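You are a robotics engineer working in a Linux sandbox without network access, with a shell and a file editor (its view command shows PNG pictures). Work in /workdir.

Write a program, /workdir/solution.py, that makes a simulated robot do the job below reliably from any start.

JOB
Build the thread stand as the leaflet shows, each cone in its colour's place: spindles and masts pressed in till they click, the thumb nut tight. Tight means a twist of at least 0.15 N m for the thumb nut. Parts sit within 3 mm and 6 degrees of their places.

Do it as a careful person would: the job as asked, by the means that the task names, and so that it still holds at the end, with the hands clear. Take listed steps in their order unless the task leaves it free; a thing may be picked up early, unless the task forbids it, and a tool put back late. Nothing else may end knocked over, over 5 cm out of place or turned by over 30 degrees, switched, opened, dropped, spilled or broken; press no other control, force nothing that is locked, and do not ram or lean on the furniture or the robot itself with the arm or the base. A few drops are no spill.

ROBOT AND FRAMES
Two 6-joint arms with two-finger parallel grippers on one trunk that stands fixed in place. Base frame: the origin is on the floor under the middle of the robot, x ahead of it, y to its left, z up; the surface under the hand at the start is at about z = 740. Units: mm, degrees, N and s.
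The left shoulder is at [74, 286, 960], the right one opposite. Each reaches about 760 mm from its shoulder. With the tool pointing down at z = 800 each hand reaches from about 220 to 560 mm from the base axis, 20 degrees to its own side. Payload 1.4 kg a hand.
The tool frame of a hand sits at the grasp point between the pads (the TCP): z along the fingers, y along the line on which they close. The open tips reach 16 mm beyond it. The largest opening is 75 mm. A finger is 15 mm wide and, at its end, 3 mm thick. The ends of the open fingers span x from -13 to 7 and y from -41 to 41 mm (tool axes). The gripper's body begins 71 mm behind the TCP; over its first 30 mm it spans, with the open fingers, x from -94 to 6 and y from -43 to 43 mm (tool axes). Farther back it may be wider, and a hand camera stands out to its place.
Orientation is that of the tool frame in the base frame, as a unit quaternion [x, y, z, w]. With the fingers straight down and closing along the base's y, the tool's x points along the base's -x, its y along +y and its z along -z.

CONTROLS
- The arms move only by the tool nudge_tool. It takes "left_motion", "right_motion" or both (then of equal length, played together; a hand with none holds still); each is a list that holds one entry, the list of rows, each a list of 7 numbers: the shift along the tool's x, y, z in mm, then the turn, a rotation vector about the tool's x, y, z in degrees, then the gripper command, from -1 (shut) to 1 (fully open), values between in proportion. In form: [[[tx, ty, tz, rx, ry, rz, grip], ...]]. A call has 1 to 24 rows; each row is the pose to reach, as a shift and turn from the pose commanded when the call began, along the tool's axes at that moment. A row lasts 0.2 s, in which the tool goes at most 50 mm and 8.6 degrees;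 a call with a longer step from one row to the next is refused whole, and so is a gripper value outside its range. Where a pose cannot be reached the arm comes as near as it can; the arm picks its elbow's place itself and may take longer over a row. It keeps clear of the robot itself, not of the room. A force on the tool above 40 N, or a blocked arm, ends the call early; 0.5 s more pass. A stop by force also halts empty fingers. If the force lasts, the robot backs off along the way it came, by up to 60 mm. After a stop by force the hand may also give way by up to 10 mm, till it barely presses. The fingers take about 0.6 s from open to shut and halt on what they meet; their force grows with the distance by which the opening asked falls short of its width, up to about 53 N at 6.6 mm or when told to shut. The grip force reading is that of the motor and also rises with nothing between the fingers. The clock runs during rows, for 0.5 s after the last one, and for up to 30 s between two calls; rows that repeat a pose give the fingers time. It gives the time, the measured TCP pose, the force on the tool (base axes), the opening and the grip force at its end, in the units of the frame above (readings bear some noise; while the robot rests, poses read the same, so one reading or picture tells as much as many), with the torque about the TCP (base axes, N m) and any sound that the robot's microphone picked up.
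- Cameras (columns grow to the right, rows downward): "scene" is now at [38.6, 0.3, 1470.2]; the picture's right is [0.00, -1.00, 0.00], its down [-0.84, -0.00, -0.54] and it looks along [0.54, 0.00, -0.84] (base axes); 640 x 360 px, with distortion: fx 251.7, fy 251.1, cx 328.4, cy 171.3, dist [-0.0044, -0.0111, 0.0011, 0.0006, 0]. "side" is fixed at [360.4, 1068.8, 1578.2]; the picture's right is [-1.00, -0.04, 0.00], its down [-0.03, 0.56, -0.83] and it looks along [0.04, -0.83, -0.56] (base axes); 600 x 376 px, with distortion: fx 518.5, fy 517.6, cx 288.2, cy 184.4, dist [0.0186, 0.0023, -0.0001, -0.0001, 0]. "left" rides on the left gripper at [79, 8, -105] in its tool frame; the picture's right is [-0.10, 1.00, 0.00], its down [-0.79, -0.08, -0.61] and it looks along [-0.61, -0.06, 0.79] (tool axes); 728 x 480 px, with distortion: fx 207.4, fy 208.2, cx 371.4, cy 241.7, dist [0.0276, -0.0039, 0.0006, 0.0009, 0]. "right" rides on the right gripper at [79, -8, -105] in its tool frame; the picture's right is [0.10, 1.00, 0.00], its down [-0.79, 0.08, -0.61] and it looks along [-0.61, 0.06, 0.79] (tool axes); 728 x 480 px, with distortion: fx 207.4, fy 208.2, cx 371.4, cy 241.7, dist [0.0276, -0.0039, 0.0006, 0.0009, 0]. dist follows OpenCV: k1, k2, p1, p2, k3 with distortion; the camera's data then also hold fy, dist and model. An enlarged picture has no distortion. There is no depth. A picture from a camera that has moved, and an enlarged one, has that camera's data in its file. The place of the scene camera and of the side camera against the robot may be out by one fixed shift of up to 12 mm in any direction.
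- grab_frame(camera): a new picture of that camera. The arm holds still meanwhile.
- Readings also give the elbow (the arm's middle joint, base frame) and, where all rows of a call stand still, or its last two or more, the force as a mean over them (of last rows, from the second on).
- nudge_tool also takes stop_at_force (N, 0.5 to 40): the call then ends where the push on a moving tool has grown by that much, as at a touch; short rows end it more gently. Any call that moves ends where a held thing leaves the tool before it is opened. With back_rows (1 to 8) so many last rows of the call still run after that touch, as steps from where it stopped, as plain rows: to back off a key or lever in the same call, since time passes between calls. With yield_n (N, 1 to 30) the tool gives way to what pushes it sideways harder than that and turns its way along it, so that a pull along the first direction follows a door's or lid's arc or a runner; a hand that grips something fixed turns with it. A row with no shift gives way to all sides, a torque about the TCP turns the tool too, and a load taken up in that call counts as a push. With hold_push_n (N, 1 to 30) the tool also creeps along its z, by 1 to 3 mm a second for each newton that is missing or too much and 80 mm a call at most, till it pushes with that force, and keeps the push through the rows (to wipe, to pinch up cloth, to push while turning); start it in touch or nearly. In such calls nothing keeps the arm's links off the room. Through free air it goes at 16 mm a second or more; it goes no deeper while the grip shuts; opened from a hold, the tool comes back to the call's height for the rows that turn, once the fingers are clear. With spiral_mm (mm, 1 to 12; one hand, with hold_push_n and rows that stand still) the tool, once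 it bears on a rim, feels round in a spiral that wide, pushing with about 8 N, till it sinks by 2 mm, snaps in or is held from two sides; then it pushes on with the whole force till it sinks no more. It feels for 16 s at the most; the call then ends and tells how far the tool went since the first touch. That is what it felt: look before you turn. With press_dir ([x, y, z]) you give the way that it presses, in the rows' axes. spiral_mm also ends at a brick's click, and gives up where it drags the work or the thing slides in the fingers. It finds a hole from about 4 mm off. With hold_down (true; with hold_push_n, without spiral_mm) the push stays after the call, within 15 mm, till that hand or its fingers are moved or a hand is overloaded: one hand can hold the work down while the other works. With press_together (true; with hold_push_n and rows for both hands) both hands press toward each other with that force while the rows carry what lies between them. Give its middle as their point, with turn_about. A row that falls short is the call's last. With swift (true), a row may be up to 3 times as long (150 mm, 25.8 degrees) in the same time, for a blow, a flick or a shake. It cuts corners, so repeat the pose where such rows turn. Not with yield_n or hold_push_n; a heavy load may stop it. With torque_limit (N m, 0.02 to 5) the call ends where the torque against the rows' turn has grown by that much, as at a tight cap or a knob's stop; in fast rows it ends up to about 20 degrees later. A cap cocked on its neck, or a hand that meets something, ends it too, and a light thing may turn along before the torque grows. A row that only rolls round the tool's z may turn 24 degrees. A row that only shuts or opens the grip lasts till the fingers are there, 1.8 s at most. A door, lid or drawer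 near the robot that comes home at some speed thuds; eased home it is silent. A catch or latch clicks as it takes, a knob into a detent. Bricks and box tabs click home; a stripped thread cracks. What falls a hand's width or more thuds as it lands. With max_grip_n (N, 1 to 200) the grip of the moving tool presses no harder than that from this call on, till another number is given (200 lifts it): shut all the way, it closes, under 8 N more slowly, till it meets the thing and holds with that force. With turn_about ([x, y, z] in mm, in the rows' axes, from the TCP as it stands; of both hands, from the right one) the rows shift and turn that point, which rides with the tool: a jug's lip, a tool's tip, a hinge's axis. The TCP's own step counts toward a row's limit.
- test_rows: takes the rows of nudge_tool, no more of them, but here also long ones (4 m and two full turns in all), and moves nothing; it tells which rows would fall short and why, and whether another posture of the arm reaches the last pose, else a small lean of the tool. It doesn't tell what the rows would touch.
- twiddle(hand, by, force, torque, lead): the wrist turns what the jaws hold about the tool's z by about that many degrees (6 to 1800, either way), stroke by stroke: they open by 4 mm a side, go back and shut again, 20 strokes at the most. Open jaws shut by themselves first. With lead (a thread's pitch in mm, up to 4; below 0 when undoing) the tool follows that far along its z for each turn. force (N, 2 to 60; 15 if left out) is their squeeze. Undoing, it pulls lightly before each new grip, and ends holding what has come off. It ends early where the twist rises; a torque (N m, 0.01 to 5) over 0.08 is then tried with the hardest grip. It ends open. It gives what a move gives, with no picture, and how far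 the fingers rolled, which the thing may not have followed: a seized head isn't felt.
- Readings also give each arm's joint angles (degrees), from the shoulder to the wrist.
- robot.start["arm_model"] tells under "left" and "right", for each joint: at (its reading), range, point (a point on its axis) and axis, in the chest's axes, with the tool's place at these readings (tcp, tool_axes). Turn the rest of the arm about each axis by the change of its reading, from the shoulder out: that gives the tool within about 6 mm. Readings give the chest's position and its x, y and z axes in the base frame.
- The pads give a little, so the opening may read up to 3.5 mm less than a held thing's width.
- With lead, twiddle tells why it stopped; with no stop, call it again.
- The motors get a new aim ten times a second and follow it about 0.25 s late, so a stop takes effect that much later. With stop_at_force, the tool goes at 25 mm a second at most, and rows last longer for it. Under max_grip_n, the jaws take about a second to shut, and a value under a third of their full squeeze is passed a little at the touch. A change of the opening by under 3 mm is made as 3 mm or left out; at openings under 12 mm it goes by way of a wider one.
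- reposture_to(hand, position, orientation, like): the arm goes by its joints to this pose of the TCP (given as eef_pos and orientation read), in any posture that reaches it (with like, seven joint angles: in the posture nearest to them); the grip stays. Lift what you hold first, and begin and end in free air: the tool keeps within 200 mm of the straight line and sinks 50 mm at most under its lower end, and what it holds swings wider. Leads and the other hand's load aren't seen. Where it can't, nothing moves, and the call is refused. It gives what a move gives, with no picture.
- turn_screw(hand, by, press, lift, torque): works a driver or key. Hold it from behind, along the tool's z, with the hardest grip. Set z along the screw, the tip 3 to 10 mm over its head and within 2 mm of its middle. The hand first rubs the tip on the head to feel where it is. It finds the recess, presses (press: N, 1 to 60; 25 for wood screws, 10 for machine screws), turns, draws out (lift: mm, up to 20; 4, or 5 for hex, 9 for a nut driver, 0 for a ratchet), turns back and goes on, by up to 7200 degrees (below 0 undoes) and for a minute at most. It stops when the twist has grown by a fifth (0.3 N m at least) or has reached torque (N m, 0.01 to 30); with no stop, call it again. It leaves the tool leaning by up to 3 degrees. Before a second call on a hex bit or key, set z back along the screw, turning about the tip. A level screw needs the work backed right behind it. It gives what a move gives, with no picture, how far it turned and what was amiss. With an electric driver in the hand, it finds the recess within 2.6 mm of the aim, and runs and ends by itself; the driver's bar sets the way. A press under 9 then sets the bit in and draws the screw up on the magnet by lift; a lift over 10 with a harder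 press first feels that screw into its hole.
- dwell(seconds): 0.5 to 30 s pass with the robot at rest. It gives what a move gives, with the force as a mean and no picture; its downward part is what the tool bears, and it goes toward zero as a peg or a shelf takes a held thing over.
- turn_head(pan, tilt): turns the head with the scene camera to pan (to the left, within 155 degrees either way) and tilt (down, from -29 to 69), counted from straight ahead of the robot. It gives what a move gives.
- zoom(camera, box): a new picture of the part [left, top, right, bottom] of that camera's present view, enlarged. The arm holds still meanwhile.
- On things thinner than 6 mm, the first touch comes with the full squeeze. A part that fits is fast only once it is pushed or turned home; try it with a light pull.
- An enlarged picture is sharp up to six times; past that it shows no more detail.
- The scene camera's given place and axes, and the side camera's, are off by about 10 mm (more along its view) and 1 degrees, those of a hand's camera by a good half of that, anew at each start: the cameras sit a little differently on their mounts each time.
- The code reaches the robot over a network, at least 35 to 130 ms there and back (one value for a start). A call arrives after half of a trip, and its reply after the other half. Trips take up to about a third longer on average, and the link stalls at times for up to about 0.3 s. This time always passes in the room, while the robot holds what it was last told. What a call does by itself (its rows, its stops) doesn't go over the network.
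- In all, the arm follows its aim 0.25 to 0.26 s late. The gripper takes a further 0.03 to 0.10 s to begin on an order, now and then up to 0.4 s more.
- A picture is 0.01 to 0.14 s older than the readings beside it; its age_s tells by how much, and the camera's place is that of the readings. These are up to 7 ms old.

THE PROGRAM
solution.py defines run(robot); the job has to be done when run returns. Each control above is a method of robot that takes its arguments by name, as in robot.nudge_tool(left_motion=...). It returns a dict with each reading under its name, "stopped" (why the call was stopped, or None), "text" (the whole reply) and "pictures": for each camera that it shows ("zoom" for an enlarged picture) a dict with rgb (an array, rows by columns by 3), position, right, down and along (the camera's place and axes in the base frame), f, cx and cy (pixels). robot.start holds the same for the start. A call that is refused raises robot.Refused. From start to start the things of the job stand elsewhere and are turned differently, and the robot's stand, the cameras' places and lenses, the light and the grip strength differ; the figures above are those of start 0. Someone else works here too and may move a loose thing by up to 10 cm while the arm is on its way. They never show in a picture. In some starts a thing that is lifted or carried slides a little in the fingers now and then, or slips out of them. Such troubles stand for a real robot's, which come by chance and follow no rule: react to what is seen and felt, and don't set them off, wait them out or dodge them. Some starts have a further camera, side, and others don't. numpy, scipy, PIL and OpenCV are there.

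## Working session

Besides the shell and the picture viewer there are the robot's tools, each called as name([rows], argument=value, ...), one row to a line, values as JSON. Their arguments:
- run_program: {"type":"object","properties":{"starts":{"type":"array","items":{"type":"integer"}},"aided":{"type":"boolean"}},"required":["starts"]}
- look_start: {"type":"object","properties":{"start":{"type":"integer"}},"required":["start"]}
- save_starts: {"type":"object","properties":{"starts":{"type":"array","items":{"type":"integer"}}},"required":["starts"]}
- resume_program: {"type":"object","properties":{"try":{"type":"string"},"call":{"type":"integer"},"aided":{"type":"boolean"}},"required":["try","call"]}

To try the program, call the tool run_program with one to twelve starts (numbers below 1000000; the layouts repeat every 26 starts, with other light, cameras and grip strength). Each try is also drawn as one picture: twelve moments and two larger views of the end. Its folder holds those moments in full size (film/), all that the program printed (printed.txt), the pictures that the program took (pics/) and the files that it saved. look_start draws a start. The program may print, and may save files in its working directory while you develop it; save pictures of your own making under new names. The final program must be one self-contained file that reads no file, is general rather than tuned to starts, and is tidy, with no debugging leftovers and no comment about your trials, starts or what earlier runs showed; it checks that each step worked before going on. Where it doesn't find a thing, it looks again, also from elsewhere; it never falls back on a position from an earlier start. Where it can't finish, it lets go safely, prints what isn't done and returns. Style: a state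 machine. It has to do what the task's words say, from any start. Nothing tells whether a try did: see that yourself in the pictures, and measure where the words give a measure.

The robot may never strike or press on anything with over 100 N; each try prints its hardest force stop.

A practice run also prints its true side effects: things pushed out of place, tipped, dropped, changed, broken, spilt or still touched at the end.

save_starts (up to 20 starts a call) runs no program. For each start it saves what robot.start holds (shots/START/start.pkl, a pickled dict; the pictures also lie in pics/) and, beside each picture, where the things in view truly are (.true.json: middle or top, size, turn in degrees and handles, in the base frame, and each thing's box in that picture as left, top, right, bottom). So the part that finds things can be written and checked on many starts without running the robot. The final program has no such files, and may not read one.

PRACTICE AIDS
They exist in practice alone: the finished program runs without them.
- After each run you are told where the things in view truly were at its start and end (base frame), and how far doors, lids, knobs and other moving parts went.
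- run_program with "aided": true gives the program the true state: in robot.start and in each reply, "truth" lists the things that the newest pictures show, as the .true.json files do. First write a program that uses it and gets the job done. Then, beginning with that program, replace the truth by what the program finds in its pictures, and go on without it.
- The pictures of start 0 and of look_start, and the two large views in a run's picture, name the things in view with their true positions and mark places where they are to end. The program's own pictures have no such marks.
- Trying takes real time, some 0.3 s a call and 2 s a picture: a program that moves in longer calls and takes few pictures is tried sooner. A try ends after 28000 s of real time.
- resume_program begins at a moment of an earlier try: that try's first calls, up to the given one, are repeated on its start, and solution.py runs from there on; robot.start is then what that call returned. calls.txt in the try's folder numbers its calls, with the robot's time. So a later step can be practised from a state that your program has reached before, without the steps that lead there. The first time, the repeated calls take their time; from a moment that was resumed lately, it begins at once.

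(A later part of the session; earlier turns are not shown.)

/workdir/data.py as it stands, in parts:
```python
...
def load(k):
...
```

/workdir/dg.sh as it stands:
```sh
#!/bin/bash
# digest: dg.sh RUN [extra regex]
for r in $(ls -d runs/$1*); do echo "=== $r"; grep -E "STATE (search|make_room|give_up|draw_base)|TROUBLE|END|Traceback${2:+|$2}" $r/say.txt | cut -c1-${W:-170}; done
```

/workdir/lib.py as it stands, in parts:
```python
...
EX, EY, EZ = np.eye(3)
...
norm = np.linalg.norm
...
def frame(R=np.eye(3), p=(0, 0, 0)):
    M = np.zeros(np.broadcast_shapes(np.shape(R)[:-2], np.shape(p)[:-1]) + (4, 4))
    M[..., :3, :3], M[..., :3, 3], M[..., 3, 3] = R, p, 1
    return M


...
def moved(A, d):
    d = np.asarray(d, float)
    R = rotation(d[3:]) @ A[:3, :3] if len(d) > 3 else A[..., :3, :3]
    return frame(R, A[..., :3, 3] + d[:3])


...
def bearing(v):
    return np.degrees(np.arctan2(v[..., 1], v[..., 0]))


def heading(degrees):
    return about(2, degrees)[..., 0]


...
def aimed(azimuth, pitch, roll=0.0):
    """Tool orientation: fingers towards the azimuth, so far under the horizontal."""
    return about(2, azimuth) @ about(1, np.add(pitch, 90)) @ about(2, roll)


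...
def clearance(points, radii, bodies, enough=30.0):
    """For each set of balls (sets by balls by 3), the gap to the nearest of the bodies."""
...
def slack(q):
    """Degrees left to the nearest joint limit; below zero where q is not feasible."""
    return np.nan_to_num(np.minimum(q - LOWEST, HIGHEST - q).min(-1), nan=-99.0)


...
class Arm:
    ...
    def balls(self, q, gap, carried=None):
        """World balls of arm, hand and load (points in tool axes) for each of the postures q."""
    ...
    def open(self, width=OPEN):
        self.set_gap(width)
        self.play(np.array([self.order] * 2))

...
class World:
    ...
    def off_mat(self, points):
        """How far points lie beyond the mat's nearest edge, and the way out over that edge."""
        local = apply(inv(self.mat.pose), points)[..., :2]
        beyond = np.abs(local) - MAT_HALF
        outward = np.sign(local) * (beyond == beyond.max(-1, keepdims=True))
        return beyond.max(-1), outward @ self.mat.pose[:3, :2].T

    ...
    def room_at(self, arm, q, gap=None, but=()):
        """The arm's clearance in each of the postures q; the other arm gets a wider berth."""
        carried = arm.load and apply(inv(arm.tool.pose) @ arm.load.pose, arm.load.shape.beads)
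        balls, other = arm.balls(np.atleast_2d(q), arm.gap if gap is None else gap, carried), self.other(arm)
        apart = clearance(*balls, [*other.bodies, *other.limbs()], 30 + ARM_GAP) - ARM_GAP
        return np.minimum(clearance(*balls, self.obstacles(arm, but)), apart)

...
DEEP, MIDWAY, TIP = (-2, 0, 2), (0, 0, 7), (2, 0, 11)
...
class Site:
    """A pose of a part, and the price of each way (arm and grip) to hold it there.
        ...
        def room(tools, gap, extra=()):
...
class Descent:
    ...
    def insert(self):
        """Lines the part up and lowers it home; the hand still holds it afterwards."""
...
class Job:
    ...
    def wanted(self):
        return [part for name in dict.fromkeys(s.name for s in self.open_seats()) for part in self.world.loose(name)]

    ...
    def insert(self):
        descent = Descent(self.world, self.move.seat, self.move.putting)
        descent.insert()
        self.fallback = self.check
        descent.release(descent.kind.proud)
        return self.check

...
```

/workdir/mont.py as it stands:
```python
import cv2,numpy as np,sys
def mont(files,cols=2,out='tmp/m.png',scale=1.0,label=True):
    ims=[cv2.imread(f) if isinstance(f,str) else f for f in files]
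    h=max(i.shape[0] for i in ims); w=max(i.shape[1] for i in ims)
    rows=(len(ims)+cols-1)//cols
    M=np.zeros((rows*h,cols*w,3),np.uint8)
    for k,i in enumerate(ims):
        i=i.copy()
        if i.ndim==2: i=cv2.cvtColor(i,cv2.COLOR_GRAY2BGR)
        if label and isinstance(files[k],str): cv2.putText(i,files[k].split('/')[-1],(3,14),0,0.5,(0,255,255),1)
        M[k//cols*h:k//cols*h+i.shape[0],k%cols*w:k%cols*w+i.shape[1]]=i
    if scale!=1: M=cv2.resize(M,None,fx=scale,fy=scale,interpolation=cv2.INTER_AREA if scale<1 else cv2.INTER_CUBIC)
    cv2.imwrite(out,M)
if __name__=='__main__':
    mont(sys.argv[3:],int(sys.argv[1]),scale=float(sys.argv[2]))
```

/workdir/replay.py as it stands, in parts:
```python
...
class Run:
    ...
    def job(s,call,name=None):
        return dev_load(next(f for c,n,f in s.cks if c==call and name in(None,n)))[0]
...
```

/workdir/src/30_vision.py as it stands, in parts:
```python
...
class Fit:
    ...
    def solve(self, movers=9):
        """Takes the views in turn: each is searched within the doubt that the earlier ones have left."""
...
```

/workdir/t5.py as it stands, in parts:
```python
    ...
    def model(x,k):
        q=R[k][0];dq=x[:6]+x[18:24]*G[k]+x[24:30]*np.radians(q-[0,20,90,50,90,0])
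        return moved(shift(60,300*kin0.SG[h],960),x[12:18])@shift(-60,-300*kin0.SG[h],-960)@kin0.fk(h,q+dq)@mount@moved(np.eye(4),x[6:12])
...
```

```bash
cd /workdir; cat src/45_robot.py; cat src/95_dev.py
```

```text
# ---------------------------------------------------------------- the robot

OPEN = 75.0


def finger_balls():
    """Centres and radii of balls that fill a finger whose inner face is y = 0."""
    balls = []
    for z, back, thick in ((14.4, -6, 2.4), (10, -9, 3), (5, -13.5, 4), (0, -18, 5), (-6, -23.5, 6), (-13, -30, 7),
                           (-21, -37, 10), (-30, -45, 14), (-41, -56, 19), (-56, -70, 24)):
        r = thick / 2
        count = int(np.ceil((6.3 - back - thick) / max(thick, 5))) + 1
        balls += [(x, r, z, r) for x in np.linspace(back + r, 6.3 - r, count)]
    return np.array(balls)


def palm_balls():
    x, y, z = grid(np.linspace(-89, 1, 8), np.linspace(-38, 38, 7), (-72, -84, -96))
    shell = (z == -72) | (x == 1) | (np.abs(y) == 38)
    motor = [(-44, 0, z, 34) for z in (-120, -150, -180)]
    stick = [(x, 0, -112, 8) for x in (15, 30, 45, 60)]
    return np.vstack([np.c_[x, y, z, np.full(len(x), 6.0)][shell], motor, stick])


FINGER_BALLS, PALM_BALLS = finger_balls(), palm_balls()


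class Link:
    """Passes calls to the robot and its readings on to the arms."""

    def __init__(self, robot):
        self.robot = robot
        self.reading = robot.start
        self.heard = []
        self.arms = [Arm(self, 'left', 1), Arm(self, 'right', -1)]

    def call(self, control, **arguments):
        try:
            reply = getattr(self.robot, control)(**arguments)
        except self.robot.Refused as refusal:
            raise Setback(f'{control} was refused: {refusal}') from None
        dev_call(self, control, arguments, reply)  #DEV
        self.heard += [line for line in reply['text'].splitlines() if line.startswith('heard')]
        if 'left_eef_pos' in reply:
            self.reading = reply
            for arm in self.arms:
                arm.update()
        return reply


class Camera:
    def __init__(self, link, name, eye, picture):
        self.link, self.name, self.eye = link, name, eye
        self.field = View(picture, eye)

    def whole(self):
        return View(self.link.call('grab_frame', camera=self.name)['pictures'][self.name], self.eye)

    def zoom(self, middle, half):
        middle = np.clip(middle, half, self.field.size - half)
        box = [float(v) for v in (*(middle - half), *(middle + half))]
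        return self.link.call('zoom', camera=self.name, box=box)['pictures']['zoom']

    def window(self, points, border):
        """The corners of the picture's part that holds these points and so many millimetres round them."""
        uv, depth = self.field.project(points)
        border = border * self.field.f[0] / max(depth.min(), 50)
        return np.clip([uv.min(0) - border, uv.max(0) + border], 0, self.field.size)

    def closeup(self, points, border=0.0):
        low, high = self.window(points, border)
        share = np.clip(((high - low) / self.field.size).max(), 1 / 6, 1)
        return self.whole() if share > 0.84 else View(self.zoom((low + high) / 2, self.field.size / 2 * share), self.eye)

    def mosaic(self, points, focal=1300.0):
        """One sharp picture of all these points, put together from enlarged ones."""
        low, high = self.window(points, 0)
        power = focal / self.field.f[0]
        half = self.field.size / power / 2
        counts = np.ceil((high - low) / (2 * half - 4)).astype(int)
        centre = (self.field.c - low - 2) * power
        size = tuple(int(v) for v in (high - low - 4) * power)
        total = np.zeros((size[1], size[0], 4), np.float32)
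        for middle in np.transpose(grid(*[np.linspace(a, b, n) for a, b, n in zip(low + half, high - half, counts)])):
            tile = View(self.zoom(middle, half), self.eye)
            fade = np.outer(*[np.minimum(np.arange(n) + 1, n - np.arange(n)).clip(0, 40) for n in tile.size[::-1]])
            scale = focal / tile.f[0]
            place = np.c_[np.eye(2) * scale, centre + PIXEL_ORIGIN - scale * tile.c]
            total += cv2.warpAffine(np.float32(np.dstack([tile.rgb * fade[..., None], fade])), place, size)
        rgb = np.uint8(total[..., :3] / np.maximum(total[..., 3:], 1e-3) + 0.5)
        return View(dict(rgb=rgb, f=focal, cx=centre[0], cy=centre[1]), self.eye)


class Arm:
    """One arm: its readings, its true pose as far as known, and its motions."""

    def __init__(self, link, name, side):
        self.link, self.name, self.side = link, name, side
        self.q = self.joints()
        picture = link.reading['pictures'][name]
        self.model = Calibration(side, inv(self.read_pose()) @ camera_pose(picture), self.q)
        self.order = self.q.copy()
        self.adrift = True
        self.droop = np.zeros(6)
        self.rubbing = np.zeros(6)
        self.grip = 1.0
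        self.load = self.hold = None
        self.way_out = None
        self.eye = Body('lens', np.eye(4))
        self.tool = Body('palm', np.eye(4), self.eye)
        self.fingers = [Body(kind, np.eye(4), self.tool) for kind in ('finger', 'thumb')]
        self.camera = Camera(link, name, self.eye, picture)
        self.update()

    def read(self, what):
        return np.array(self.link.reading[f'{self.name}_{what}'], float)

    def read_pose(self):
        return frame(Rotation.from_quat(self.read('orientation')).as_matrix(), self.read('eef_pos'))

    def joints(self):
        """The joint angles, made finer by the other readings."""
        q = self.read('joint angles')[[0, 1, 3, 4, 5, 6]]
        tool, points, _ = skeleton(self.side, q)
        elbow = jacobian(self.side, q, points[2])[:3] * (1, 1, 0, 0, 0, 0)
        J = np.vstack([np.eye(6), jacobian(self.side, q, tool[:3, 3]), elbow])
        misfit = np.r_[np.zeros(6), change(tool, self.read_pose()), self.read('elbow') - points[2]]
        noise = np.repeat([0.03, 0.1, 0.05, 0.1], [6, 3, 3, 3])
        return q + np.linalg.lstsq(J / noise[:, None], misfit / noise, rcond=None)[0]

    def update(self):
        self.q = self.joints()
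        self.gap = float(self.read('finger_gap'))
        self.eye.pose = self.model.camera(self.q)
        self.tool.local = inv(self.model.mount())
        for finger, side in zip(self.fingers, (1, -1)):
            finger.local = shift(y=side * self.gap / 2)

    @property
    def root(self):
        return self.model.joints(self.q)[0]

    @property
    def bodies(self):
        return [self.eye, self.tool, *self.fingers]

    def limbs(self):
        """The arm's links as bodies."""
        points = self.model.joints(self.q)
        cube = np.array(list(itertools.product((-38, 38), repeat=3)))
        return [Body('limb', np.eye(4), shape=Shape().solid(np.vstack([a + cube, b + cube])))
                for a, b in zip(points[1:4], points[2:5])]

    def hand_balls(self, gap):
        """Balls (centre and radius, tool axes) that fill the hand at this opening."""
        finger = FINGER_BALLS + (0, gap / 2, 0, 0)
        lens = np.r_[apply(self.model.mount(), (0, 0, -8)), 19]
        return np.vstack([finger, finger * (1, -1, 1, 1), PALM_BALLS, lens])

    def balls(self, q, gap, carried=None):
        """World balls of arm, hand and load (points in tool axes) for each of the postures q."""
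        hand = self.hand_balls(gap)
        if carried is not None:
            hand = np.vstack([hand, np.c_[carried, np.zeros(len(carried))]])
        joints = self.model.joints(q)
        limb = [joints[:, k] + (joints[:, k + 1] - joints[:, k]) * t
                for k, count in ((2, 6), (3, 2)) for t in np.linspace(0, 1, count)]
        centres = np.concatenate([apply(self.model.tool(q), hand[:, :3]), np.stack(limb, 1)], 1)
        return centres, np.r_[hand[:, 3], np.full(len(limb), 42.0)]

    def play(self, orders, **options):
        """Sends joint orders, one for each row; steps too long for a row are divided."""
        orders = np.vstack([self.order, orders])
        tools = forward(self.side, orders)
        steps = change(tools[:-1], tools[1:])
        parts = np.maximum(norm(steps[:, :3], axis=1) / 42, norm(steps[:, 3:], axis=1) / 7.8).astype(int) + 1
        orders = np.vstack([np.linspace(a, b, n + 1)[1:] for a, b, n in zip(orders, orders[1:], parts)])
        for first in range(0, len(orders), 24):
            rows = orders[first:first + 24]
            steps = inv(forward(self.side, self.order)) @ forward(self.side, rows)
            steps = np.c_[steps[:, :3, 3], rotvec(steps[:, :3, :3]), np.full(len(rows), self.grip)]
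            reply = self.link.call('nudge_tool', **{f'{self.name}_motion': [steps.tolist()]}, **options)
            self.order = rows[-1].copy()
            if reply['stopped'] or 'out of reach' in reply['text']:
                self.order = self.q + self.droop
                self.adrift = True
                raise Setback(f'the {self.name} arm was stopped: {reply["stopped"] or "out of reach"}')

    def anchor(self):
        """In free air, makes sure that the robot's commanded pose is the one that the rows count from."""
        self.order = np.clip(self.q, LOWEST, HIGHEST)
        pose = forward(self.side, self.order)
        self.link.call('reposture_to', hand=self.name, position=pose[:3, 3].tolist(),
                       orientation=Rotation.from_matrix(pose[:3, :3]).as_quat().tolist(),
                       like=np.insert(self.order, 2, 0).tolist())
        self.droop = np.zeros(6)
        self.adrift = False

    def paced(self, waypoints, pace):
        """Postures along the waypoints, a row apart at this pace (mm a row), with a gentle start and end."""
        dense = [waypoints[:1]]
        for a, b in zip(waypoints, waypoints[1:]):
            dense.append(np.linspace(a, b, int(np.abs(b - a).max()) + 2)[1:])
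        dense = np.vstack(dense)
        tools = forward(self.side, dense)
        step = change(tools[:-1], tools[1:])
        effort = np.max([norm(step[:, :3], axis=1), 5.2 * norm(step[:, 3:], axis=1),
                         4.5 * np.abs(np.diff(dense, axis=0)).max(1)], axis=0)
        way = np.r_[0, np.cumsum(effort + 1e-9)] / pace
        count = int(way[-1]) + 3
        stride = np.minimum(1, np.minimum(np.arange(1, count + 1), np.arange(count, 0, -1)) / 2)
        marks = np.cumsum(stride) / stride.sum() * way[-1]
        return np.stack([np.interp(marks, way, column) for column in dense.T], 1)

    def drive(self, path, strain=0.0):
        """Goes through these postures, a row each, making up for the joints' droop and friction."""
        if slack(path).min() < -3:
            raise Setback(f'the {self.name} arm cannot reach')
        lags = []
        for step in np.diff(np.vstack([self.q, path]), axis=0):
            self.rubbing = np.clip(self.rubbing + step / 0.15, -1, 1)
            lags.append(FRICTION_LAG * self.rubbing)
        orders = path + self.droop + np.array(lags) + strain
        self.play(np.vstack([orders, orders[-1:]]))

    def follow(self, waypoints, pace=38.0, free=True, corners=False):
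        """Goes along the waypoints, slowly if they are corners; in free air, what it falls short by is learnt as droop."""
        start, path = self.q, np.vstack([self.q, waypoints])
        legs = [path[k:k + 2] for k in range(len(waypoints))] if corners else [path]
        self.drive(np.vstack([self.paced(leg, pace) for leg in legs]))
        if free:
            trust = np.clip(0.4 + np.abs(waypoints[-1] - start).max() / 40, 0, 0.8)
            J = self.model.jacobian(self.q, self.tool.at) * np.repeat([1, 3], 3)[:, None]
            short = np.linalg.solve(J.T @ J + 0.4 * np.eye(6), J.T @ J @ (waypoints[-1] - self.q))
            self.droop = self.droop + trust * short
            self.droop /= max(1.0, np.abs(self.droop).max() / 1.5)

    def line(self, pose, start=None):
        """Postures that take the tool straight to this pose."""
        start = self.tool.pose if start is None else start
        d = change(start, pose)
        return self.model.solve(between(start, pose, int(max(norm(d[:3]) / 8, norm(d[3:]) / 3)) + 1))

    def glide(self, pose, pace=12.0, free=True):
        path = self.line(pose)
        if slack(path).min() < -3:
            raise Setback(f'the {self.name} arm cannot reach')
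        self.follow(path, pace, free)

    def miss(self, pose, point):
        """How far a point that rides with the tool is from where this tool pose would put it."""
        return apply(pose @ inv(self.tool.pose), point) - point

    def settle(self, pose, point=None, within=1.0, tries=4):
        """Corrects the tool's pose till the point, as it rides with the tool, is near enough to its place."""
        local = np.zeros(3) if point is None else apply(inv(self.tool.pose), point)
        for _ in range(tries):
            if norm(self.miss(pose, apply(self.tool.pose, local)) * (1, 1, 0.6)) < within:
                return True
            self.glide(pose)
        return norm(self.miss(pose, apply(self.tool.pose, local)) * (1, 1, 0.6)) < within

    def set_gap(self, width):
        """The fingers go to this opening with the next motion."""
        self.grip = float(np.clip(2 * width / OPEN - 1, -1, 1))

    def open(self, width=OPEN):
        self.set_gap(width)
        self.play(np.array([self.order] * 2))

    def shut(self, force):
        self.grip = -1.0
        self.play(np.array([self.order] * 3), max_grip_n=force)

    def strain(self, q, force, point, torque=(0, 0, 0)):
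        """How far the orders must lie beyond posture q for the joints' springs to put this load on the work."""
        J = self.model.jacobian(q, point)
        return (np.asarray(force, float) @ J[:3] * 0.18 / np.pi + np.asarray(torque, float) @ J[3:]) / STIFFNESS

    def lean(self, q, force, point, torque=(0, 0, 0)):
        """From posture q, loads the work with a force (N, at the point) and a torque (N m)."""
        orders = self.paced(np.array([self.order, q + self.droop + self.strain(q, force, point, torque)]), 10.0)
        self.play(np.vstack([orders, orders[-1:]]))

    def relax(self):
        """Takes the load off whatever the hand touches."""
        self.lean(self.q, np.zeros(3), self.tool.at)

    def withdraw(self):
        """Leaves the narrow place that the hand is in."""
        if self.way_out is not None:
            pose, self.way_out = self.way_out, None
            path = self.line(pose)
            if (slack(path) > -3).any():
                self.follow(path[slack(path) > -3], 8.0 if self.load else 16.0, free=not self.load)
import os, pickle, sys, time
np.set_printoptions(precision=2, suppress=True, linewidth=200)
RESUME = None
DEV = dict(n=0, calls=0, pics=0, t0=time.time(), log=[], truth=None, draw=True)


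def say(*a):
    with open('say.txt', 'a') as f:
        print(f'[{DEV["calls"]}]', *a, file=f)


def dev_call(link, control, arguments, reply):
    DEV['calls'] += 1
    DEV['pics'] += len(reply.get('pictures', {}))
    if reply.get('truth'):
        DEV['truth'] = reply['truth']
    known = ('time', 'left_', 'right_', 'chest', 'head', 'right joints', 'left joints', 'picture', 'truth')
    extra = [l for l in reply['text'].split('\n') if l and not l.startswith(known)]
    if extra and control not in ('zoom', 'grab_frame'):
        say('TEXT', control, ' | '.join(extra)[:400])
    DEV['log'].append((control, arguments, {k: v for k, v in reply.items() if k not in ('pictures', 'truth')}, [a.order.copy() for a in link.arms]))


def dev_fit(tag, fit):
    if sys._getframe(2).f_code.co_name == 'prove':
        return
    DEV['n'] += 1
    traces = fit.traces(4)
    s, n = fit.support()
    say(f'fit{DEV["n"]} {tag} sup {s:.2f}/{n}', ' '.join(f'{m.kind}{fit.outcome(m)[0].round(1).tolist()}' for m in fit.movers if tag != 'locate' or m.kind in ('lens', 'base', 'guide')).replace(', ', ' '), *[f'{fit.support(v)[0]:.2f}' for v in fit.scenery and dict.fromkeys(v for v, _ in fit.pairs) if len(fit.scenery) > 1])
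    if not DEV['draw'] or sys._getframe(2).f_code.co_name in ('prove', 'shows', 'find_base'):
        return
    os.makedirs('ov', exist_ok=True)
    for k, view in enumerate(dict.fromkeys(v for v, _ in fit.pairs)):
        im = view.rgb[:, :, ::-1].copy()
        for t in traces:
            if t.view is view:
                for uv, s in zip(t.uv, t.support()):
                    u, v = np.rint(uv).astype(int)
                    im[v:v + 2, u:u + 1] = (0, 255, 0) if s > .4 else (0, 0, 255)
        if view.size[0] == 728:
            im = im[::-1, ::-1].copy()
        cv2.imwrite(f'ov/{DEV["n"]:03d}_{k}_{tag.replace(" ", "")}.jpg', im, [1, 90])


class DevPickler(pickle.Pickler):
    def persistent_id(self, o):
        if o is DEV.get('robot'): return 'robot'
        if isinstance(o, Shape):
            return next((('shape', k) for k, v in SHAPES.items() if v is o), None)
        if isinstance(o, np.ndarray) and o.dtype == np.uint8 and o.size > 10000: return 'picture'
        if isinstance(o, type) and o.__module__ == __name__: return ('class', o.__name__)


class DevUnpickler(pickle.Unpickler):
    def persistent_load(self, p):
        return DEV.get('robot') if p == 'robot' else None if p == 'picture' else SHAPES[p[1]] if p[0] == 'shape' else globals()[p[1]]


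def dev_load(path):
    return DevUnpickler(open(path, 'rb')).load()


def dev_state(job, state):
    name = state.__name__
    say('STATE', name, 'tries', job.tries, 't', job.world.link.reading['time'])
    if name in ('choose', 'recover', 'screw', 'carry', 'insert', 'survey', 'check'):
        os.makedirs('ck', exist_ok=True)
        trouble, job.trouble = job.trouble, None
        DevPickler(open(f'ck/{DEV["calls"]}_{name}.pkl', 'wb')).dump((job, name, DEV['calls'], DEV['n'], getattr(trouble, 'part', None)))
        job.trouble = trouble


def dev_sight(world, part, arms, doubts):
    if DEV['draw']:
        os.makedirs('sights', exist_ok=True)
        DevPickler(open(f'sights/{DEV["calls"]}.pkl', 'wb')).dump((world, part, arms, doubts))


def dev_truth(part):
    T = [t for t in DEV['truth'] or [] if part.kind.split()[-1] in t['name'] and (part.kind != 'cone' or 'thread' in t['name']) and (part.kind[-4:] != 'mast' or part.kind == t['name'])]
    t = min(T, key=lambda t: norm(t['centre'] - part.middle), default=None)
    return t and f"T{t['centre']} y{t['yaw']} t{t['tilt']}"


def dev_trouble(trouble):
    say('TROUBLE', repr(trouble))
    if not isinstance(trouble, Setback):
        import traceback
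        say(traceback.format_exc())


def dev_run(robot):
    DEV['robot'] = robot
    try:
        if RESUME:
            job, name, DEV['calls'], DEV['n'], part = dev_load(RESUME)
            job.trouble = Lost(part) if part else None
        else:
            job, name = Job(robot), 'orient'
        job.run(getattr(job, name))
    finally:
        dev_end()
    return True


def dev_survey(world, view):
    im = view.rgb[:, :, ::-1].copy()
    for b in world.things():
        if b.kind == 'clutter':
            cv2.polylines(im, [cv2.convexHull(np.int32(view.project(b.shape.tips)[0]))], True, (255, 0, 255), 2)
            continue
        t = Trace(view, b, world.scenery(view.eye), 3)
        for uv, s in zip(t.uv, t.support()):
            u, v = np.rint(uv).astype(int)
            im[v:v + 2, u:u + 2] = (0, 255, 0) if s > .4 else (0, 0, 255)
    cv2.imwrite(f'survey{DEV["calls"]:04d}.jpg', im, [1, 88])
    say('SURVEY', 'base', world.base.at, 'missing', [n for n in SEARCH_ORDER if world.missing(n)], 'clutter', len(world.clutter))


def dev_end():
    pickle.dump(DEV['log'], open('log.pkl', 'wb'))
    say('END pics', DEV['pics'], 'real', round(time.time() - DEV['t0']), 'cpu', round(time.process_time()))


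def desc(r):
    z = r.tool[:3, 2]
    return f'{r.arm.name[0]} p{np.degrees(np.arcsin(-z[2])):.0f} az{bearing(z):.0f} d{r.drop:.0f} ${r.price:.1f}'
```

```bash
cd /workdir; cat src/65_nut.py; W=200 ./dg.sh 029_start61 'MOVE|in hand|aligned|SEATED' | head -60; sed -n 1,200p src/40_kinematics.py | head -75
```

```text
# ---------------------------------------------------------------- the thumb nut

THREAD_LEAD = 1.0
STROKE, STROKE_GAP = 96.0, 33.0
TIGHT = 0.26


class Screwing:
    """No hand reaches the nut from above, so an arm swings round it in strokes, with the fingers aslant."""

    def __init__(self, world, nut):
        self.world, self.nut = world, nut
        self.drag = []
        for arm in world.arms:
            world.park(arm)
        _, self.arm, self.pitch, self.first, self.last = max(self.sweeps(), key=by_score, default=[None] * 5)
        if not self.arm:
            raise Setback('no arm can turn the nut')
        self.azimuth = self.first
        say('screwing', self.arm.name, self.pitch, self.first, self.last)  #DEV

    @property
    def height(self):
        return self.nut.at[2] - self.nut.seat.at[2]

    def tools(self, azimuths, pitch, height):
        R = aimed(azimuths, pitch)
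        return frame(R, self.nut.seat.at + EZ * (10.5 + height) - R @ np.array([1.0, 0, 6]))

    def sweeps(self):
        """The free arcs of each arm round the nut, with their worth."""
        azimuths = np.arange(-100, 100, 2.5)
        stud = [p for p in self.world.fitted() if p.kind in ('silver mast', 'collar', 'nut')]
        for arm, pitch in itertools.product(self.world.arms, (35, 30, 25, 20, 15)):
            free = np.ones(len(azimuths), bool)
            for height in (-1, 6):
                q = arm.model.solve(self.tools(azimuths, pitch, height))
                free &= (slack(q) > 3) & (np.nan_to_num(q[:, 2]) > 31)
                if free.any():
                    free[free] = self.world.room_at(arm, q[free], STROKE_GAP, but=stud) > 5
            for run in np.split(np.flatnonzero(free), np.flatnonzero(np.diff(np.flatnonzero(free)) > 1) + 1):
                if len(run) > 20:
                    span, middle = min(np.ptp(azimuths[run]), STROKE), azimuths[run].mean()
                    yield span + 0.5 * pitch, arm, pitch, middle + span / 2, middle - span / 2

    def look(self):
        if not sight(self.world, self.nut, [self.arm], apply(self.nut.seat.pose, [(0, 0, -18), (0, 0, 30)]),
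                     [spread((0.4, 0.4, 1.5), 0.4), spread((1, 1, 4), 2)]):
            raise Setback('the nut cannot be made out on its stud')
        say('nut height', round(self.height, 2), change(self.nut.seat.pose, self.nut.pose)[:2], self.arm.link.reading['time'])  #DEV

    def begin(self):
        """Brings the open fingers round the nut."""
        arm, middle = self.arm, (self.first + self.last) / 2
        tool = self.tools(middle, self.pitch, self.height)
        come_near(self.world, Reach(arm, None, 25.0, tool, -40 * tool[:3, 2]))
        self.look()
        tool = self.tools(middle, self.pitch, self.height)
        arm.way_out = moved(tool, -40 * tool[:3, 2])
        arm.settle(tool, within=1.2, tries=3)
        self.azimuth = middle

    def swing(self, azimuth, pace, push=0.0):
        arm = self.arm
        azimuths = np.linspace(self.azimuth, azimuth, int(abs(azimuth - self.azimuth) / pace) + 2)[1:]
        tools = self.tools(azimuths, self.pitch, max(self.height, 0))
        path = arm.model.solve(tools)
        arm.way_out = moved(tools[len(tools) // 2], 30 * EZ)
        self.azimuth = azimuth
        arm.drive(path, np.array([arm.strain(q, -EZ * push, self.nut.at) for q in path]))
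        return float(arm.read('torque')[2])

    def grip(self, force):
        """Swings back with open fingers and grips anew."""
        arm = self.arm
        arm.open(STROKE_GAP)
        self.swing(self.first, 7.5)
        arm.settle(self.tools(self.first, self.pitch, max(self.height, 0)), within=2.0, tries=2)
        arm.shut(force)
        if not 19 < arm.gap < 28:
            raise Setback('the grip on the nut missed')

    def run_down(self):
        """Turns the nut with a light grip till it is down on the collar."""
        advance = THREAD_LEAD * (self.first - self.last) / 360
        stalls = 0
        while self.height > 0.7 and stalls < (1 if self.height < 2.5 else 4):
            before, count = self.height, int(np.clip(self.height / advance - 1, 2, 5))
            for _ in range(count):
                self.grip(12 + 3 * stalls)
                self.drag.append(self.swing(self.last, 7.5, push=0.5 + stalls))
                self.nut.pose = moved(self.nut.pose, -EZ * advance * 0.8)
            self.arm.open(STROKE_GAP)
            self.look()
            stalls += before - self.height < 0.25 * advance * count
        say('drag', np.array(self.drag))  #DEV
        if self.height > 2.5:
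            raise Setback('the nut does not go down its thread')

    def tighten(self):
        """Turns on in small steps till the twist is enough; the grip slips before the thread can suffer."""
        drag, force = (np.median(self.drag) if self.drag else 0.06), 32.0
        for _ in range(14):
            self.grip(force)
            twists = []
            for azimuth in np.arange(self.first - 10, self.last, -10):
                twists.append(self.swing(azimuth, 3.0) - drag)
                if sum(twist > TIGHT for twist in twists) > 1 or twists[-1] > TIGHT + 0.1:
                    say('twists', force, np.array(twists), 'drag', drag)  #DEV
                    return
            say('twists', force, np.array(twists))  #DEV
            force = min(force + 5 * (max(twists) > TIGHT / 2), 50)
        raise Setback('the nut does not get tight')

    def end(self):
        arm = self.arm
        arm.relax()
        arm.open(opening(25.0))
        arm.way_out = moved(arm.tool.pose, -45 * arm.tool.axis)
        arm.withdraw()
=== runs/029_start61
[47] STATE draw_base tries 0 t 47.3
[47] MOVE spindle [ 368.46 -231.93  752.8 ] 0 l p50 az-60 d0 $1.3 -> seat l p50 az-41 d0 $1.1
[55] in hand True [ 0.11 -0.37 -0.37  0.24  0.29 -0.03] 7.0
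[63] aligned 2 [ 0.69  1.9  -5.41 -0.14 -0.29  0.29] [ 0.26 -0.05 15.59 -0.15  0.08 20.01]
[76] SEATED spindle True [-0.59  0.66  0.32] 0.6 yaw 19.7 115.1 T[500.0, -50.0, 805.0] y-71.0 t0
[77] MOVE spindle [ 367.95 -287.05  752.8 ] 0 l p35 az-59 d0 $1.3 -> seat l p35 az-31 d0 $1.3
[84] in hand True [-0.44  0.97 -0.47 -0.64 -0.04  0.06] 7.0
[90] aligned 2 [  1.73  -0.49 -12.65  -0.37  -1.02   0.46] [-0.3  -0.16 15.77 -0.04  0.22 29.9 ]
[98] TROUBLE Setback('the spindle does not go into its place')
[101] in hand True [-0.69  0.43 -3.77 -0.59 -0.81  0.01] 7.0
[104] aligned 1 [-0.88 -0.33 -6.12 -0.13  0.17 -0.1 ] [ 0.7  -0.04 16.57  0.08 -0.14 30.  ]
[110] TROUBLE Setback('the spindle does not go into its place')
[113] in hand True [-0.46  0.17 -5.88 -0.42 -0.75 -0.03] 7.0
[120] aligned 2 [-1.27 -0.24 -4.75 -0.37 -0.83 -0.16] [-0.18 -0.2  15.5   0.06 -0.08 30.21]
[128] TROUBLE Setback('the spindle does not go into its place')
[131] in hand True [-0.56  0.34  4.95 -0.72 -1.27  0.01] 6.7
[131] TROUBLE Setback('there is no place to put the spindle down')
[133] in hand True [-0.22  0.25  3.96 -1.15 -1.25  0.07] 6.7
[133] TROUBLE Setback('there is no place to put the spindle down')
[135] in hand True [-0.28  0.19  1.86 -1.04 -1.5  -0.04] 6.7
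[135] TROUBLE Setback('there is no place to put the spindle down')
[137] in hand True [-0.33  0.23  0.81 -1.3  -1.84  0.02] 6.7
[137] TROUBLE Setback('there is no place to put the spindle down')
[139] in hand True [-0.4   0.2   0.85 -0.92 -1.58 -0.  ] 6.7
[139] TROUBLE Setback('there is no place to put the spindle down')
[141] in hand True [-0.21  0.17  1.27 -1.71 -2.39  0.  ] 6.7
[141] TROUBLE Setback('there is no place to put the spindle down')
[143] in hand True [-0.46  0.28  0.78 -1.41 -2.1  -0.08] 6.7
[143] TROUBLE Setback('there is no place to put the spindle down')
[145] in hand True [-0.35  0.24  1.44 -1.83 -2.64  0.04] 6.7
[145] TROUBLE Setback('there is no place to put the spindle down')
[147] in hand True [-0.38  0.24  1.47 -1.96 -2.89  0.02] 6.7
[147] TROUBLE Setback('there is no place to put the spindle down')
[149] in hand True [-0.4   0.27  1.26 -1.96 -2.95 -0.01] 6.7
[149] TROUBLE Setback('there is no place to put the spindle down')
[151] in hand True [-0.65  0.41  0.79 -1.64 -2.64 -0.01] 6.7
[151] TROUBLE Setback('there is no place to put the spindle down')
[153] in hand True [-0.32  0.2   0.84 -2.16 -3.29  0.  ] 6.7
[153] TROUBLE Setback('there is no place to put the spindle down')
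[153] STATE give_up tries 16 t 269.7
[156] END pics 60 real 724 cpu 23
# ---------------------------------------------------------------- the arm's geometry

ROOT = np.array([60.0, 300.0, 960.0])
SHOULDER, UPPER_ARM, FOREARM, WRIST = 20.0, 264.0, np.array([245.0, 0, 60.0]), 74.0
TOOL = np.array([44.0, 0, 166.3])
STRAIGHT_ELBOW = np.degrees(np.arctan2(FOREARM[2], FOREARM[0]))
LOWEST = np.array([-100.0, -60, STRAIGHT_ELBOW + 8, -86, 8, -116])
HIGHEST = np.array([100.0, 110, 165, 86, 172, 116])
STIFFNESS = np.array([80.0, 80, 80, 12, 10, 10]) * np.pi / 180
FRICTION_LAG = np.array([0.12, 0.35, 0.15, 0.25, 0.15, 0.15])


def skeleton(side, q):
    """The tool's pose, and a point and the axis of each joint, for joint angles q."""
    q = np.asarray(q, float)
    R1 = about(2, -side * q[..., 0])
    R2 = R1 @ about(1, q[..., 1])
    R3 = R2 @ about(1, q[..., 2] - 90)
    R4 = R3 @ about(1, q[..., 3] - 90)
    R5 = R4 @ about(0, side * (q[..., 4] - 90))
    R6 = R5 @ about(2, side * q[..., 5]) * (-1, 1, -1)
    root = np.broadcast_to(ROOT * (1, side, 1), R1.shape[:-1])
    shoulder = root + R1[..., 0] * SHOULDER
    elbow = shoulder + R2[..., 2] * UPPER_ARM
    knuckle = elbow + R3 @ FOREARM
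    wrist = knuckle - R4[..., 2] * WRIST
    points = np.stack([root, shoulder, elbow, knuckle, wrist, wrist], -2)
    axes = np.stack([-side * R1[..., 2], *[R1[..., 1]] * 3, side * R4[..., 0], side * R5[..., 2]], -2)
    return frame(R6, wrist + R6 @ TOOL), points, axes


def forward(side, q):
    return skeleton(side, q)[0]


def inverse(side, pose):
    """Joint angles for tool poses; not a number where a pose is out of reach."""
    R = pose[..., :3, :3]
    wrist = pose[..., :3, 3] - R @ TOOL - ROOT * (1, side, 1)
    azimuth = bearing(wrist)
    R = about(2, -azimuth) @ R
    q5 = side * np.degrees(np.arcsin(np.clip(R[..., 1, 2], -1, 1)))
    lean = np.arctan2(-R[..., 0, 2], -R[..., 2, 2])
    out = norm(wrist[..., :2], axis=-1) - SHOULDER + WRIST * np.sin(lean)
    up = wrist[..., 2] + WRIST * np.cos(lean)
    fore = norm(FOREARM)
    cosine = (out ** 2 + up ** 2 - UPPER_ARM ** 2 - fore ** 2) / (2 * UPPER_ARM * fore)
    bend = np.arccos(np.where(np.abs(cosine) <= 1, cosine, np.nan))
    q2 = np.degrees(np.arctan2(out, up) - np.arctan2(fore * np.sin(bend), UPPER_ARM + fore * np.cos(bend)))
    q3 = np.degrees(bend) + STRAIGHT_ELBOW
    q4 = np.degrees(lean) + 180 - q2 - q3
    R = about(0, -side * q5) @ about(1, -np.degrees(lean)) @ R
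    q6 = side * bearing(-R[..., 0])
    return np.stack([-side * azimuth, q2, q3, q4, q5 + 90, q6], -1)


def slack(q):
    """Degrees left to the nearest joint limit; below zero where q is not feasible."""
    return np.nan_to_num(np.minimum(q - LOWEST, HIGHEST - q).min(-1), nan=-99.0)


def jacobian(side, q, point):
    """Millimetres (of the point) and degrees in world axes for each degree of each joint."""
    _, points, axes = skeleton(side, q)
    return np.vstack([np.cross(axes, point - points).T * np.pi / 180, axes.T])


class Calibration:
    """Learns from the hand camera's pictures where it truly is for given joint readings."""

    STAND, ZERO, GAIN, SAG, LOCAL, MOUNT = (slice(k, k + 6) for k in range(0, 36, 6))
    PRIOR = np.array([11, 11, 4, 0.4, 0.9, 0.9, 0.6, 1.5, 1.5, 3, 3, 3, 0.15, 0.25, 0.2, 0.2, 0.35, 0.1,
                      0.01, 0.1, 0.1, 0.3, 0.1, 0.05, 0.06, 0.08, 0.08, 0.12, 0.12, 0.12, 4, 4, 4, 0.45, 0.45, 0.45])
    NOISE = spread(0.05, 0.01)
    MEMORY = 60.0
```

```bash
cd /workdir; cat > tmp/far.py <<'E'
import json,glob,numpy as np
for k in range(26):
    T={}
    for f in glob.glob(f'shots/{k}/**/*.true.json',recursive=True):
        d=json.load(open(f)); d=d if isinstance(d,list) else d.get('things',d)
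        for t in d: T[(t['name'],tuple(t.get('centre',t.get('middle',[0]))))]=t
    out=[]
    for (n,c),t in T.items():
        if len(c)<3: continue
        r=min(np.hypot(c[0]-60,c[1]-s*300) for s in(1,-1))
        if (r>640 or t.get('tilt',0)>20) and 'leaflet' not in n: out.append(f"{n}{[int(x) for x in c]} r{r:.0f} y{t.get('yaw')} t{t.get('tilt')}")
    print(k,len(T),'; '.join(out))
E
python3 tmp/far.py; cat tmp/cover.py | head -50
```

```text
0 16 navy thread cone[702, 185, 792] r652 y54.0 t0; cone holder[720, 309, 762] r660 y75.0 t0
1 16 cone dish[712, 342, 751] r653 y-7.0 t12
2 16 
3 16 cone holder[702, 190, 762] r651 y65.0 t0
4 16 navy thread cone[791, 197, 792] r738 y143.0 t0; yellow thread cone[722, 366, 762] r665 y98.0 t95
5 16 
6 16 navy thread cone[702, 433, 762] r656 y-44.0 t95; yellow thread cone[769, 249, 792] r711 y21.0 t0
7 16 pink thread cone[603, 505, 762] r580 y-176.0 t95
8 16 
9 16 navy thread cone[737, 393, 792] r683 y72.0 t0; yellow thread cone[727, 239, 762] r670 y100.0 t95
10 16 cone holder[755, 266, 762] r696 y68.0 t0; cone dish[704, 436, 745] r658 y-174.0 t0
11 16 navy thread cone[468, 446, 762] r433 y-168.0 t95; cone dish[744, 217, 745] r689 y80.0 t0
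12 16 cone holder[681, 117, 754] r647 y80.0 t94; yellow thread cone[758, 215, 792] r703 y-106.0 t0
13 16 cone dish[778, 240, 745] r721 y-158.0 t0
14 16 yellow thread cone[787, 356, 762] r729 y-104.0 t95
15 16 cone holder[720, 122, 754] r684 y102.0 t94; cone holder[679, 20, 771] r679 y117.0 t0; yellow thread cone[785, 242, 792] r727 y3.0 t0
16 16 navy thread cone[756, 245, 792] r698 y82.0 t0
17 16 cone dish[749, 260, 745] r690 y19.0 t0
18 16 
19 16 cone dish[787, 347, 745] r729 y-162.0 t0
20 16 cone holder[725, 297, 762] r665 y-102.0 t0
21 16 
22 16 cone dish[753, 338, 745] r694 y-155.0 t0
23 16 
24 16 yellow thread cone[704, 361, 762] r647 y138.0 t95
25 16 cone holder[760, 314, 762] r700 y-130.0 t0; cone dish[699, 437, 745] r654 y31.0 t0
import sys;sys.path.insert(0,'/workdir')
from replay import *
import time
dice=np.random.default_rng(int(sys.argv[1]))
for d in sorted(glob.glob('runs/02[67]_*')):
    r=Run(d[5:])
    for c,n,f in r.cks:
        if n!='choose': continue
        j=dev_load(f)[0];w=j.world
        seats=j.open_seats()
        if not seats or not j.wanted(): continue
        p=j.wanted()[dice.integers(len(j.wanted()))]
        if p.kind in('spindle','black mast','silver mast','collar') or p.at[0]>850: continue
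        for a in w.arms:
            a.q=inverse(a.side, frame(aimed(40 * a.side, 65), (270, 500 * a.side, 1030)));a.eye.pose=a.model.camera(a.q)
        home=p.pose;m0=p.middle
        for rep in range(2):
            for t in range(30):
                rest=KINDS[p.kind].rests[1 if p.kind=='cone' or (p.kind=='holder' and rep) else 0]
                R=about(2,dice.uniform(0,360))@rest[:3,:3];mid=m0+95*heading(dice.uniform(0,360))
                p.pose=w.grounded(p.shape,frame(R,mid-R@p.shape.ball[0]))
                if clearance(p.corners[None],0.,[b for b in w.things() if b not in(p,w.mat)])[0]>5 and mid[0]>w.mat.at[0]-165: break
            t=time.process_time();seat=next(s for s in seats if s.name==p.name);m=plan(w,[p],seat)
            how='' if m else 'clear' if plan_clearing(w,[p]) else 'NONE'
            print(d[5:],c,p.name,p.middle.round(),round(angle(p.axis,EZ)),'r',round(min(norm((p.middle-a.root)[:2]) for a in w.arms)),m and round(m.price),how,round(time.process_time()-t,1),flush=True)
```

```bash
cd /workdir; ls runs/029_start66/survey* runs/029_start63/survey*; python3 - <<'E'
import cv2,glob,numpy as np
ims=[cv2.imread(sorted(glob.glob(f'runs/029_start{k}/survey*'))[0]) for k in(66,63)]
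print(ims[0].shape)
ims=[cv2.resize(i[:800,200:1500],None,fx=.7,fy=.7,interpolation=cv2.INTER_AREA) for i in ims]
cv2.imwrite('tmp/m.png',np.vstack(ims))
E
```

```text
runs/029_start63/survey0024.jpg
runs/029_start63/survey0185.jpg
runs/029_start63/survey0202.jpg
runs/029_start63/survey0219.jpg
runs/029_start63/survey0242.jpg
runs/029_start63/survey0263.jpg
runs/029_start63/survey0286.jpg
runs/029_start63/survey0311.jpg
runs/029_start63/survey0332.jpg
runs/029_start66/survey0024.jpg
runs/029_start66/survey0256.jpg
runs/029_start66/survey0342.jpg
runs/029_start66/survey0359.jpg
runs/029_start66/survey0380.jpg
runs/029_start66/survey0401.jpg
runs/029_start66/survey0424.jpg
runs/029_start66/survey0447.jpg
runs/029_start66/survey0470.jpg
(1150, 2466, 3)
```

View /workdir/tmp/m.png

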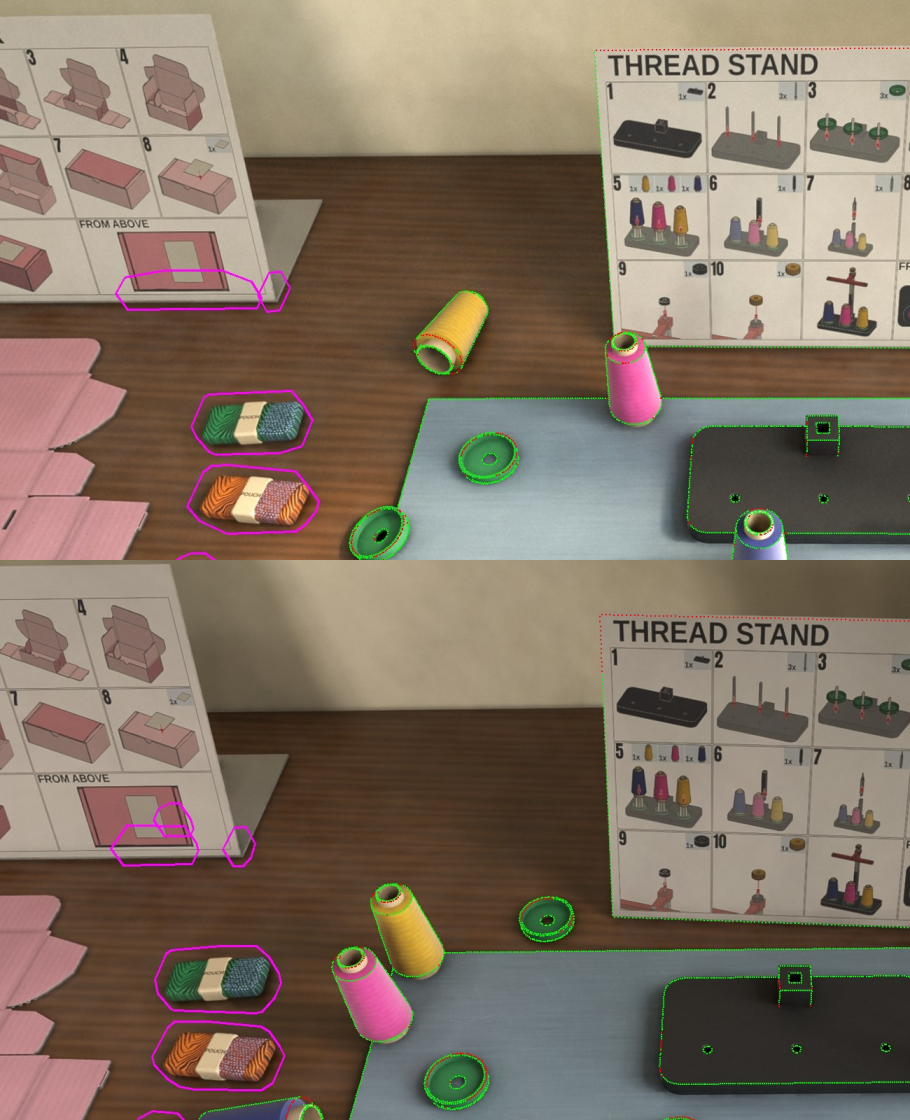

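```bash
cd /workdir; cat > tmp/f1.py <<'E'
import sys;sys.path.insert(0,'/workdir')
from replay import *
r=Run('029_start63')
print([(c,n) for c,n,f in r.cks if 150<c<205])
j=r.job(185,'choose');w=j.world
d=j.wanted()[0];arm=w.arms[0]
print(d.at,arm.root,norm((d.at-arm.root)[:2]),w.off_mat(d.at),w.leaflet.at)
s=Site(w,d,d.pose)
print(np.isfinite(s.prices).sum(),s.price.min())
out=bearing(d.at-arm.root)
for p in (30,32.5,35,37.5,40,42.5,45):
  for roll in (0,15,30):
    R=aimed(out,p,roll)
    row=[]
    for back in (0,5,10,15,20):
        t=frame(R,d.at+EZ*8.5-R@np.array(TIP)-heading(out)*back)
        q=arm.model.solve(np.array([t,moved(t,EZ*20)]));row.append(slack(q).min())
    if np.isfinite(q).all():
        b=arm.balls(q[:1],75.)
        print(p,roll,np.round(row),clearance(*b,[w.mat,w.room[0]]).round(1),w.room_at(arm,q[0],75.,but=[d,w.mat,w.room[0]]).round(1))
    else: print(p,roll,np.round(row))
E
python3 tmp/f1.py; grep -E "rake|MOVE dish" runs/027_start65/say.txt runs/027_start62/say.txt | cut -c1-200
```

```text
[(155, 'carry'), (156, 'insert'), (166, 'check'), (167, 'choose'), (168, 'survey'), (185, 'choose'), (185, 'recover'), (186, 'survey'), (202, 'choose'), (202, 'recover'), (203, 'survey')]
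[741.05 223.55 740.01] [ 56.69 299.15 958.85] 688.5289115451908 (np.float64(50.15473368020065), array([ 1.  ,  0.01, -0.  ])) [736.19 -58.55 740.  ]
12 0.3845056411814367
30 0 [37. 38. 39. 41. 42.] [-24.9] [30.]
30 15 [37. 38. 39. 41. 42.] [-20.6] [30.]
30 30 [37. 38. 39. 40. 41.] [-20.2] [25.1]
32.5 0 [34. 37. 39. 40. 41.] [-19.9] [30.]
32.5 15 [34. 37. 39. 40. 41.] [-22.9] [30.]
32.5 30 [35. 38. 39. 40. 41.] [-13.7] [25.4]
35 0 [29. 32. 35. 38. 41.] [-20.2] [30.]
35 15 [29. 33. 36. 39. 41.] [-16.1] [30.]
35 30 [31. 34. 37. 39. 41.] [-12.7] [25.7]
37.5 0 [23. 27. 30. 34. 37.] [-13.3] [30.]
37.5 15 [24. 27. 31. 34. 37.] [-9.4] [30.]
37.5 30 [25. 29. 32. 36. 38.] [-12.2] [26.]
40 0 [15. 20. 24. 28. 32.] [-6.5] [30.]
40 15 [16. 21. 25. 29. 32.] [-4.8] [30.]
40 30 [19. 23. 27. 31. 34.] [-11.8] [26.3]
42.5 0 [ 2. 11. 17. 21. 25.] [0.3] [30.]
42.5 15 [ 4. 12. 18. 22. 26.] [-4.6] [30.]
42.5 30 [ 9. 15. 20. 24. 28.] [-11.2] [26.5]
45 0 [-99. -99.   3.  12.  17.] [2.7] [30.]
45 15 [-99. -99.   6.  13.  18.] [-4.3] [30.]
45 30 [-99.   1.  10.  16.  21.] [-10.7] [26.7]
runs/027_start65/say.txt:[131] MOVE dish [477.9   79.08 749.  ] 0 r p45 az29 d0 $1.2 -> seat r p45 az21 d0 $1.1
runs/027_start65/say.txt:[153] MOVE dish [337.09 308.25 750.07] 16 l p67 az57 d0 $1.7 -> seat l p52 az-29 d0 $1.1
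runs/027_start65/say.txt:[179] rake -12.034530162414573 35.0 30.0 12.0 20.429705472966457 [ 2.23 -2.01 -0.27]
runs/027_start65/say.txt:[182] raked [-1.4   0.3  -2.11 -0.05  0.17  0.09] [-0.1 -0.2  1.7]
runs/027_start65/say.txt:[184] raked [ 0.31 -0.19 -2.43 -0.12  0.11  0.09] [2.9 0.6 2. ]
runs/027_start65/say.txt:[206] MOVE dish [729.09 232.91 738.99] 0 l p45 az-1 d0 $1.5 -> seat l p45 az-49 d0 $2.7
runs/027_start62/say.txt:[183] MOVE dish [410.6  152.34 749.  ] 0 r p45 az70 d0 $1.1 -> seat r p45 az12 d0 $1.1
runs/027_start62/say.txt:[202] MOVE dish [694.52 446.95 740.  ] 0 l p45 az11 d0 $1.3 -> seat l p45 az-39 d0 $1.0
runs/027_start62/say.txt:[226] MOVE dish [406.68 389.83 750.34] 12 l p45 az31 d0 $1.7 -> seat l p37 az-18 d0 $1.3
runs/027_start62/say.txt:[278] MOVE dish [413.83 -80.27 748.32] 0 r p45 az26 d0 $1.2 -> seat r p45 az21 d0 $1.0
```

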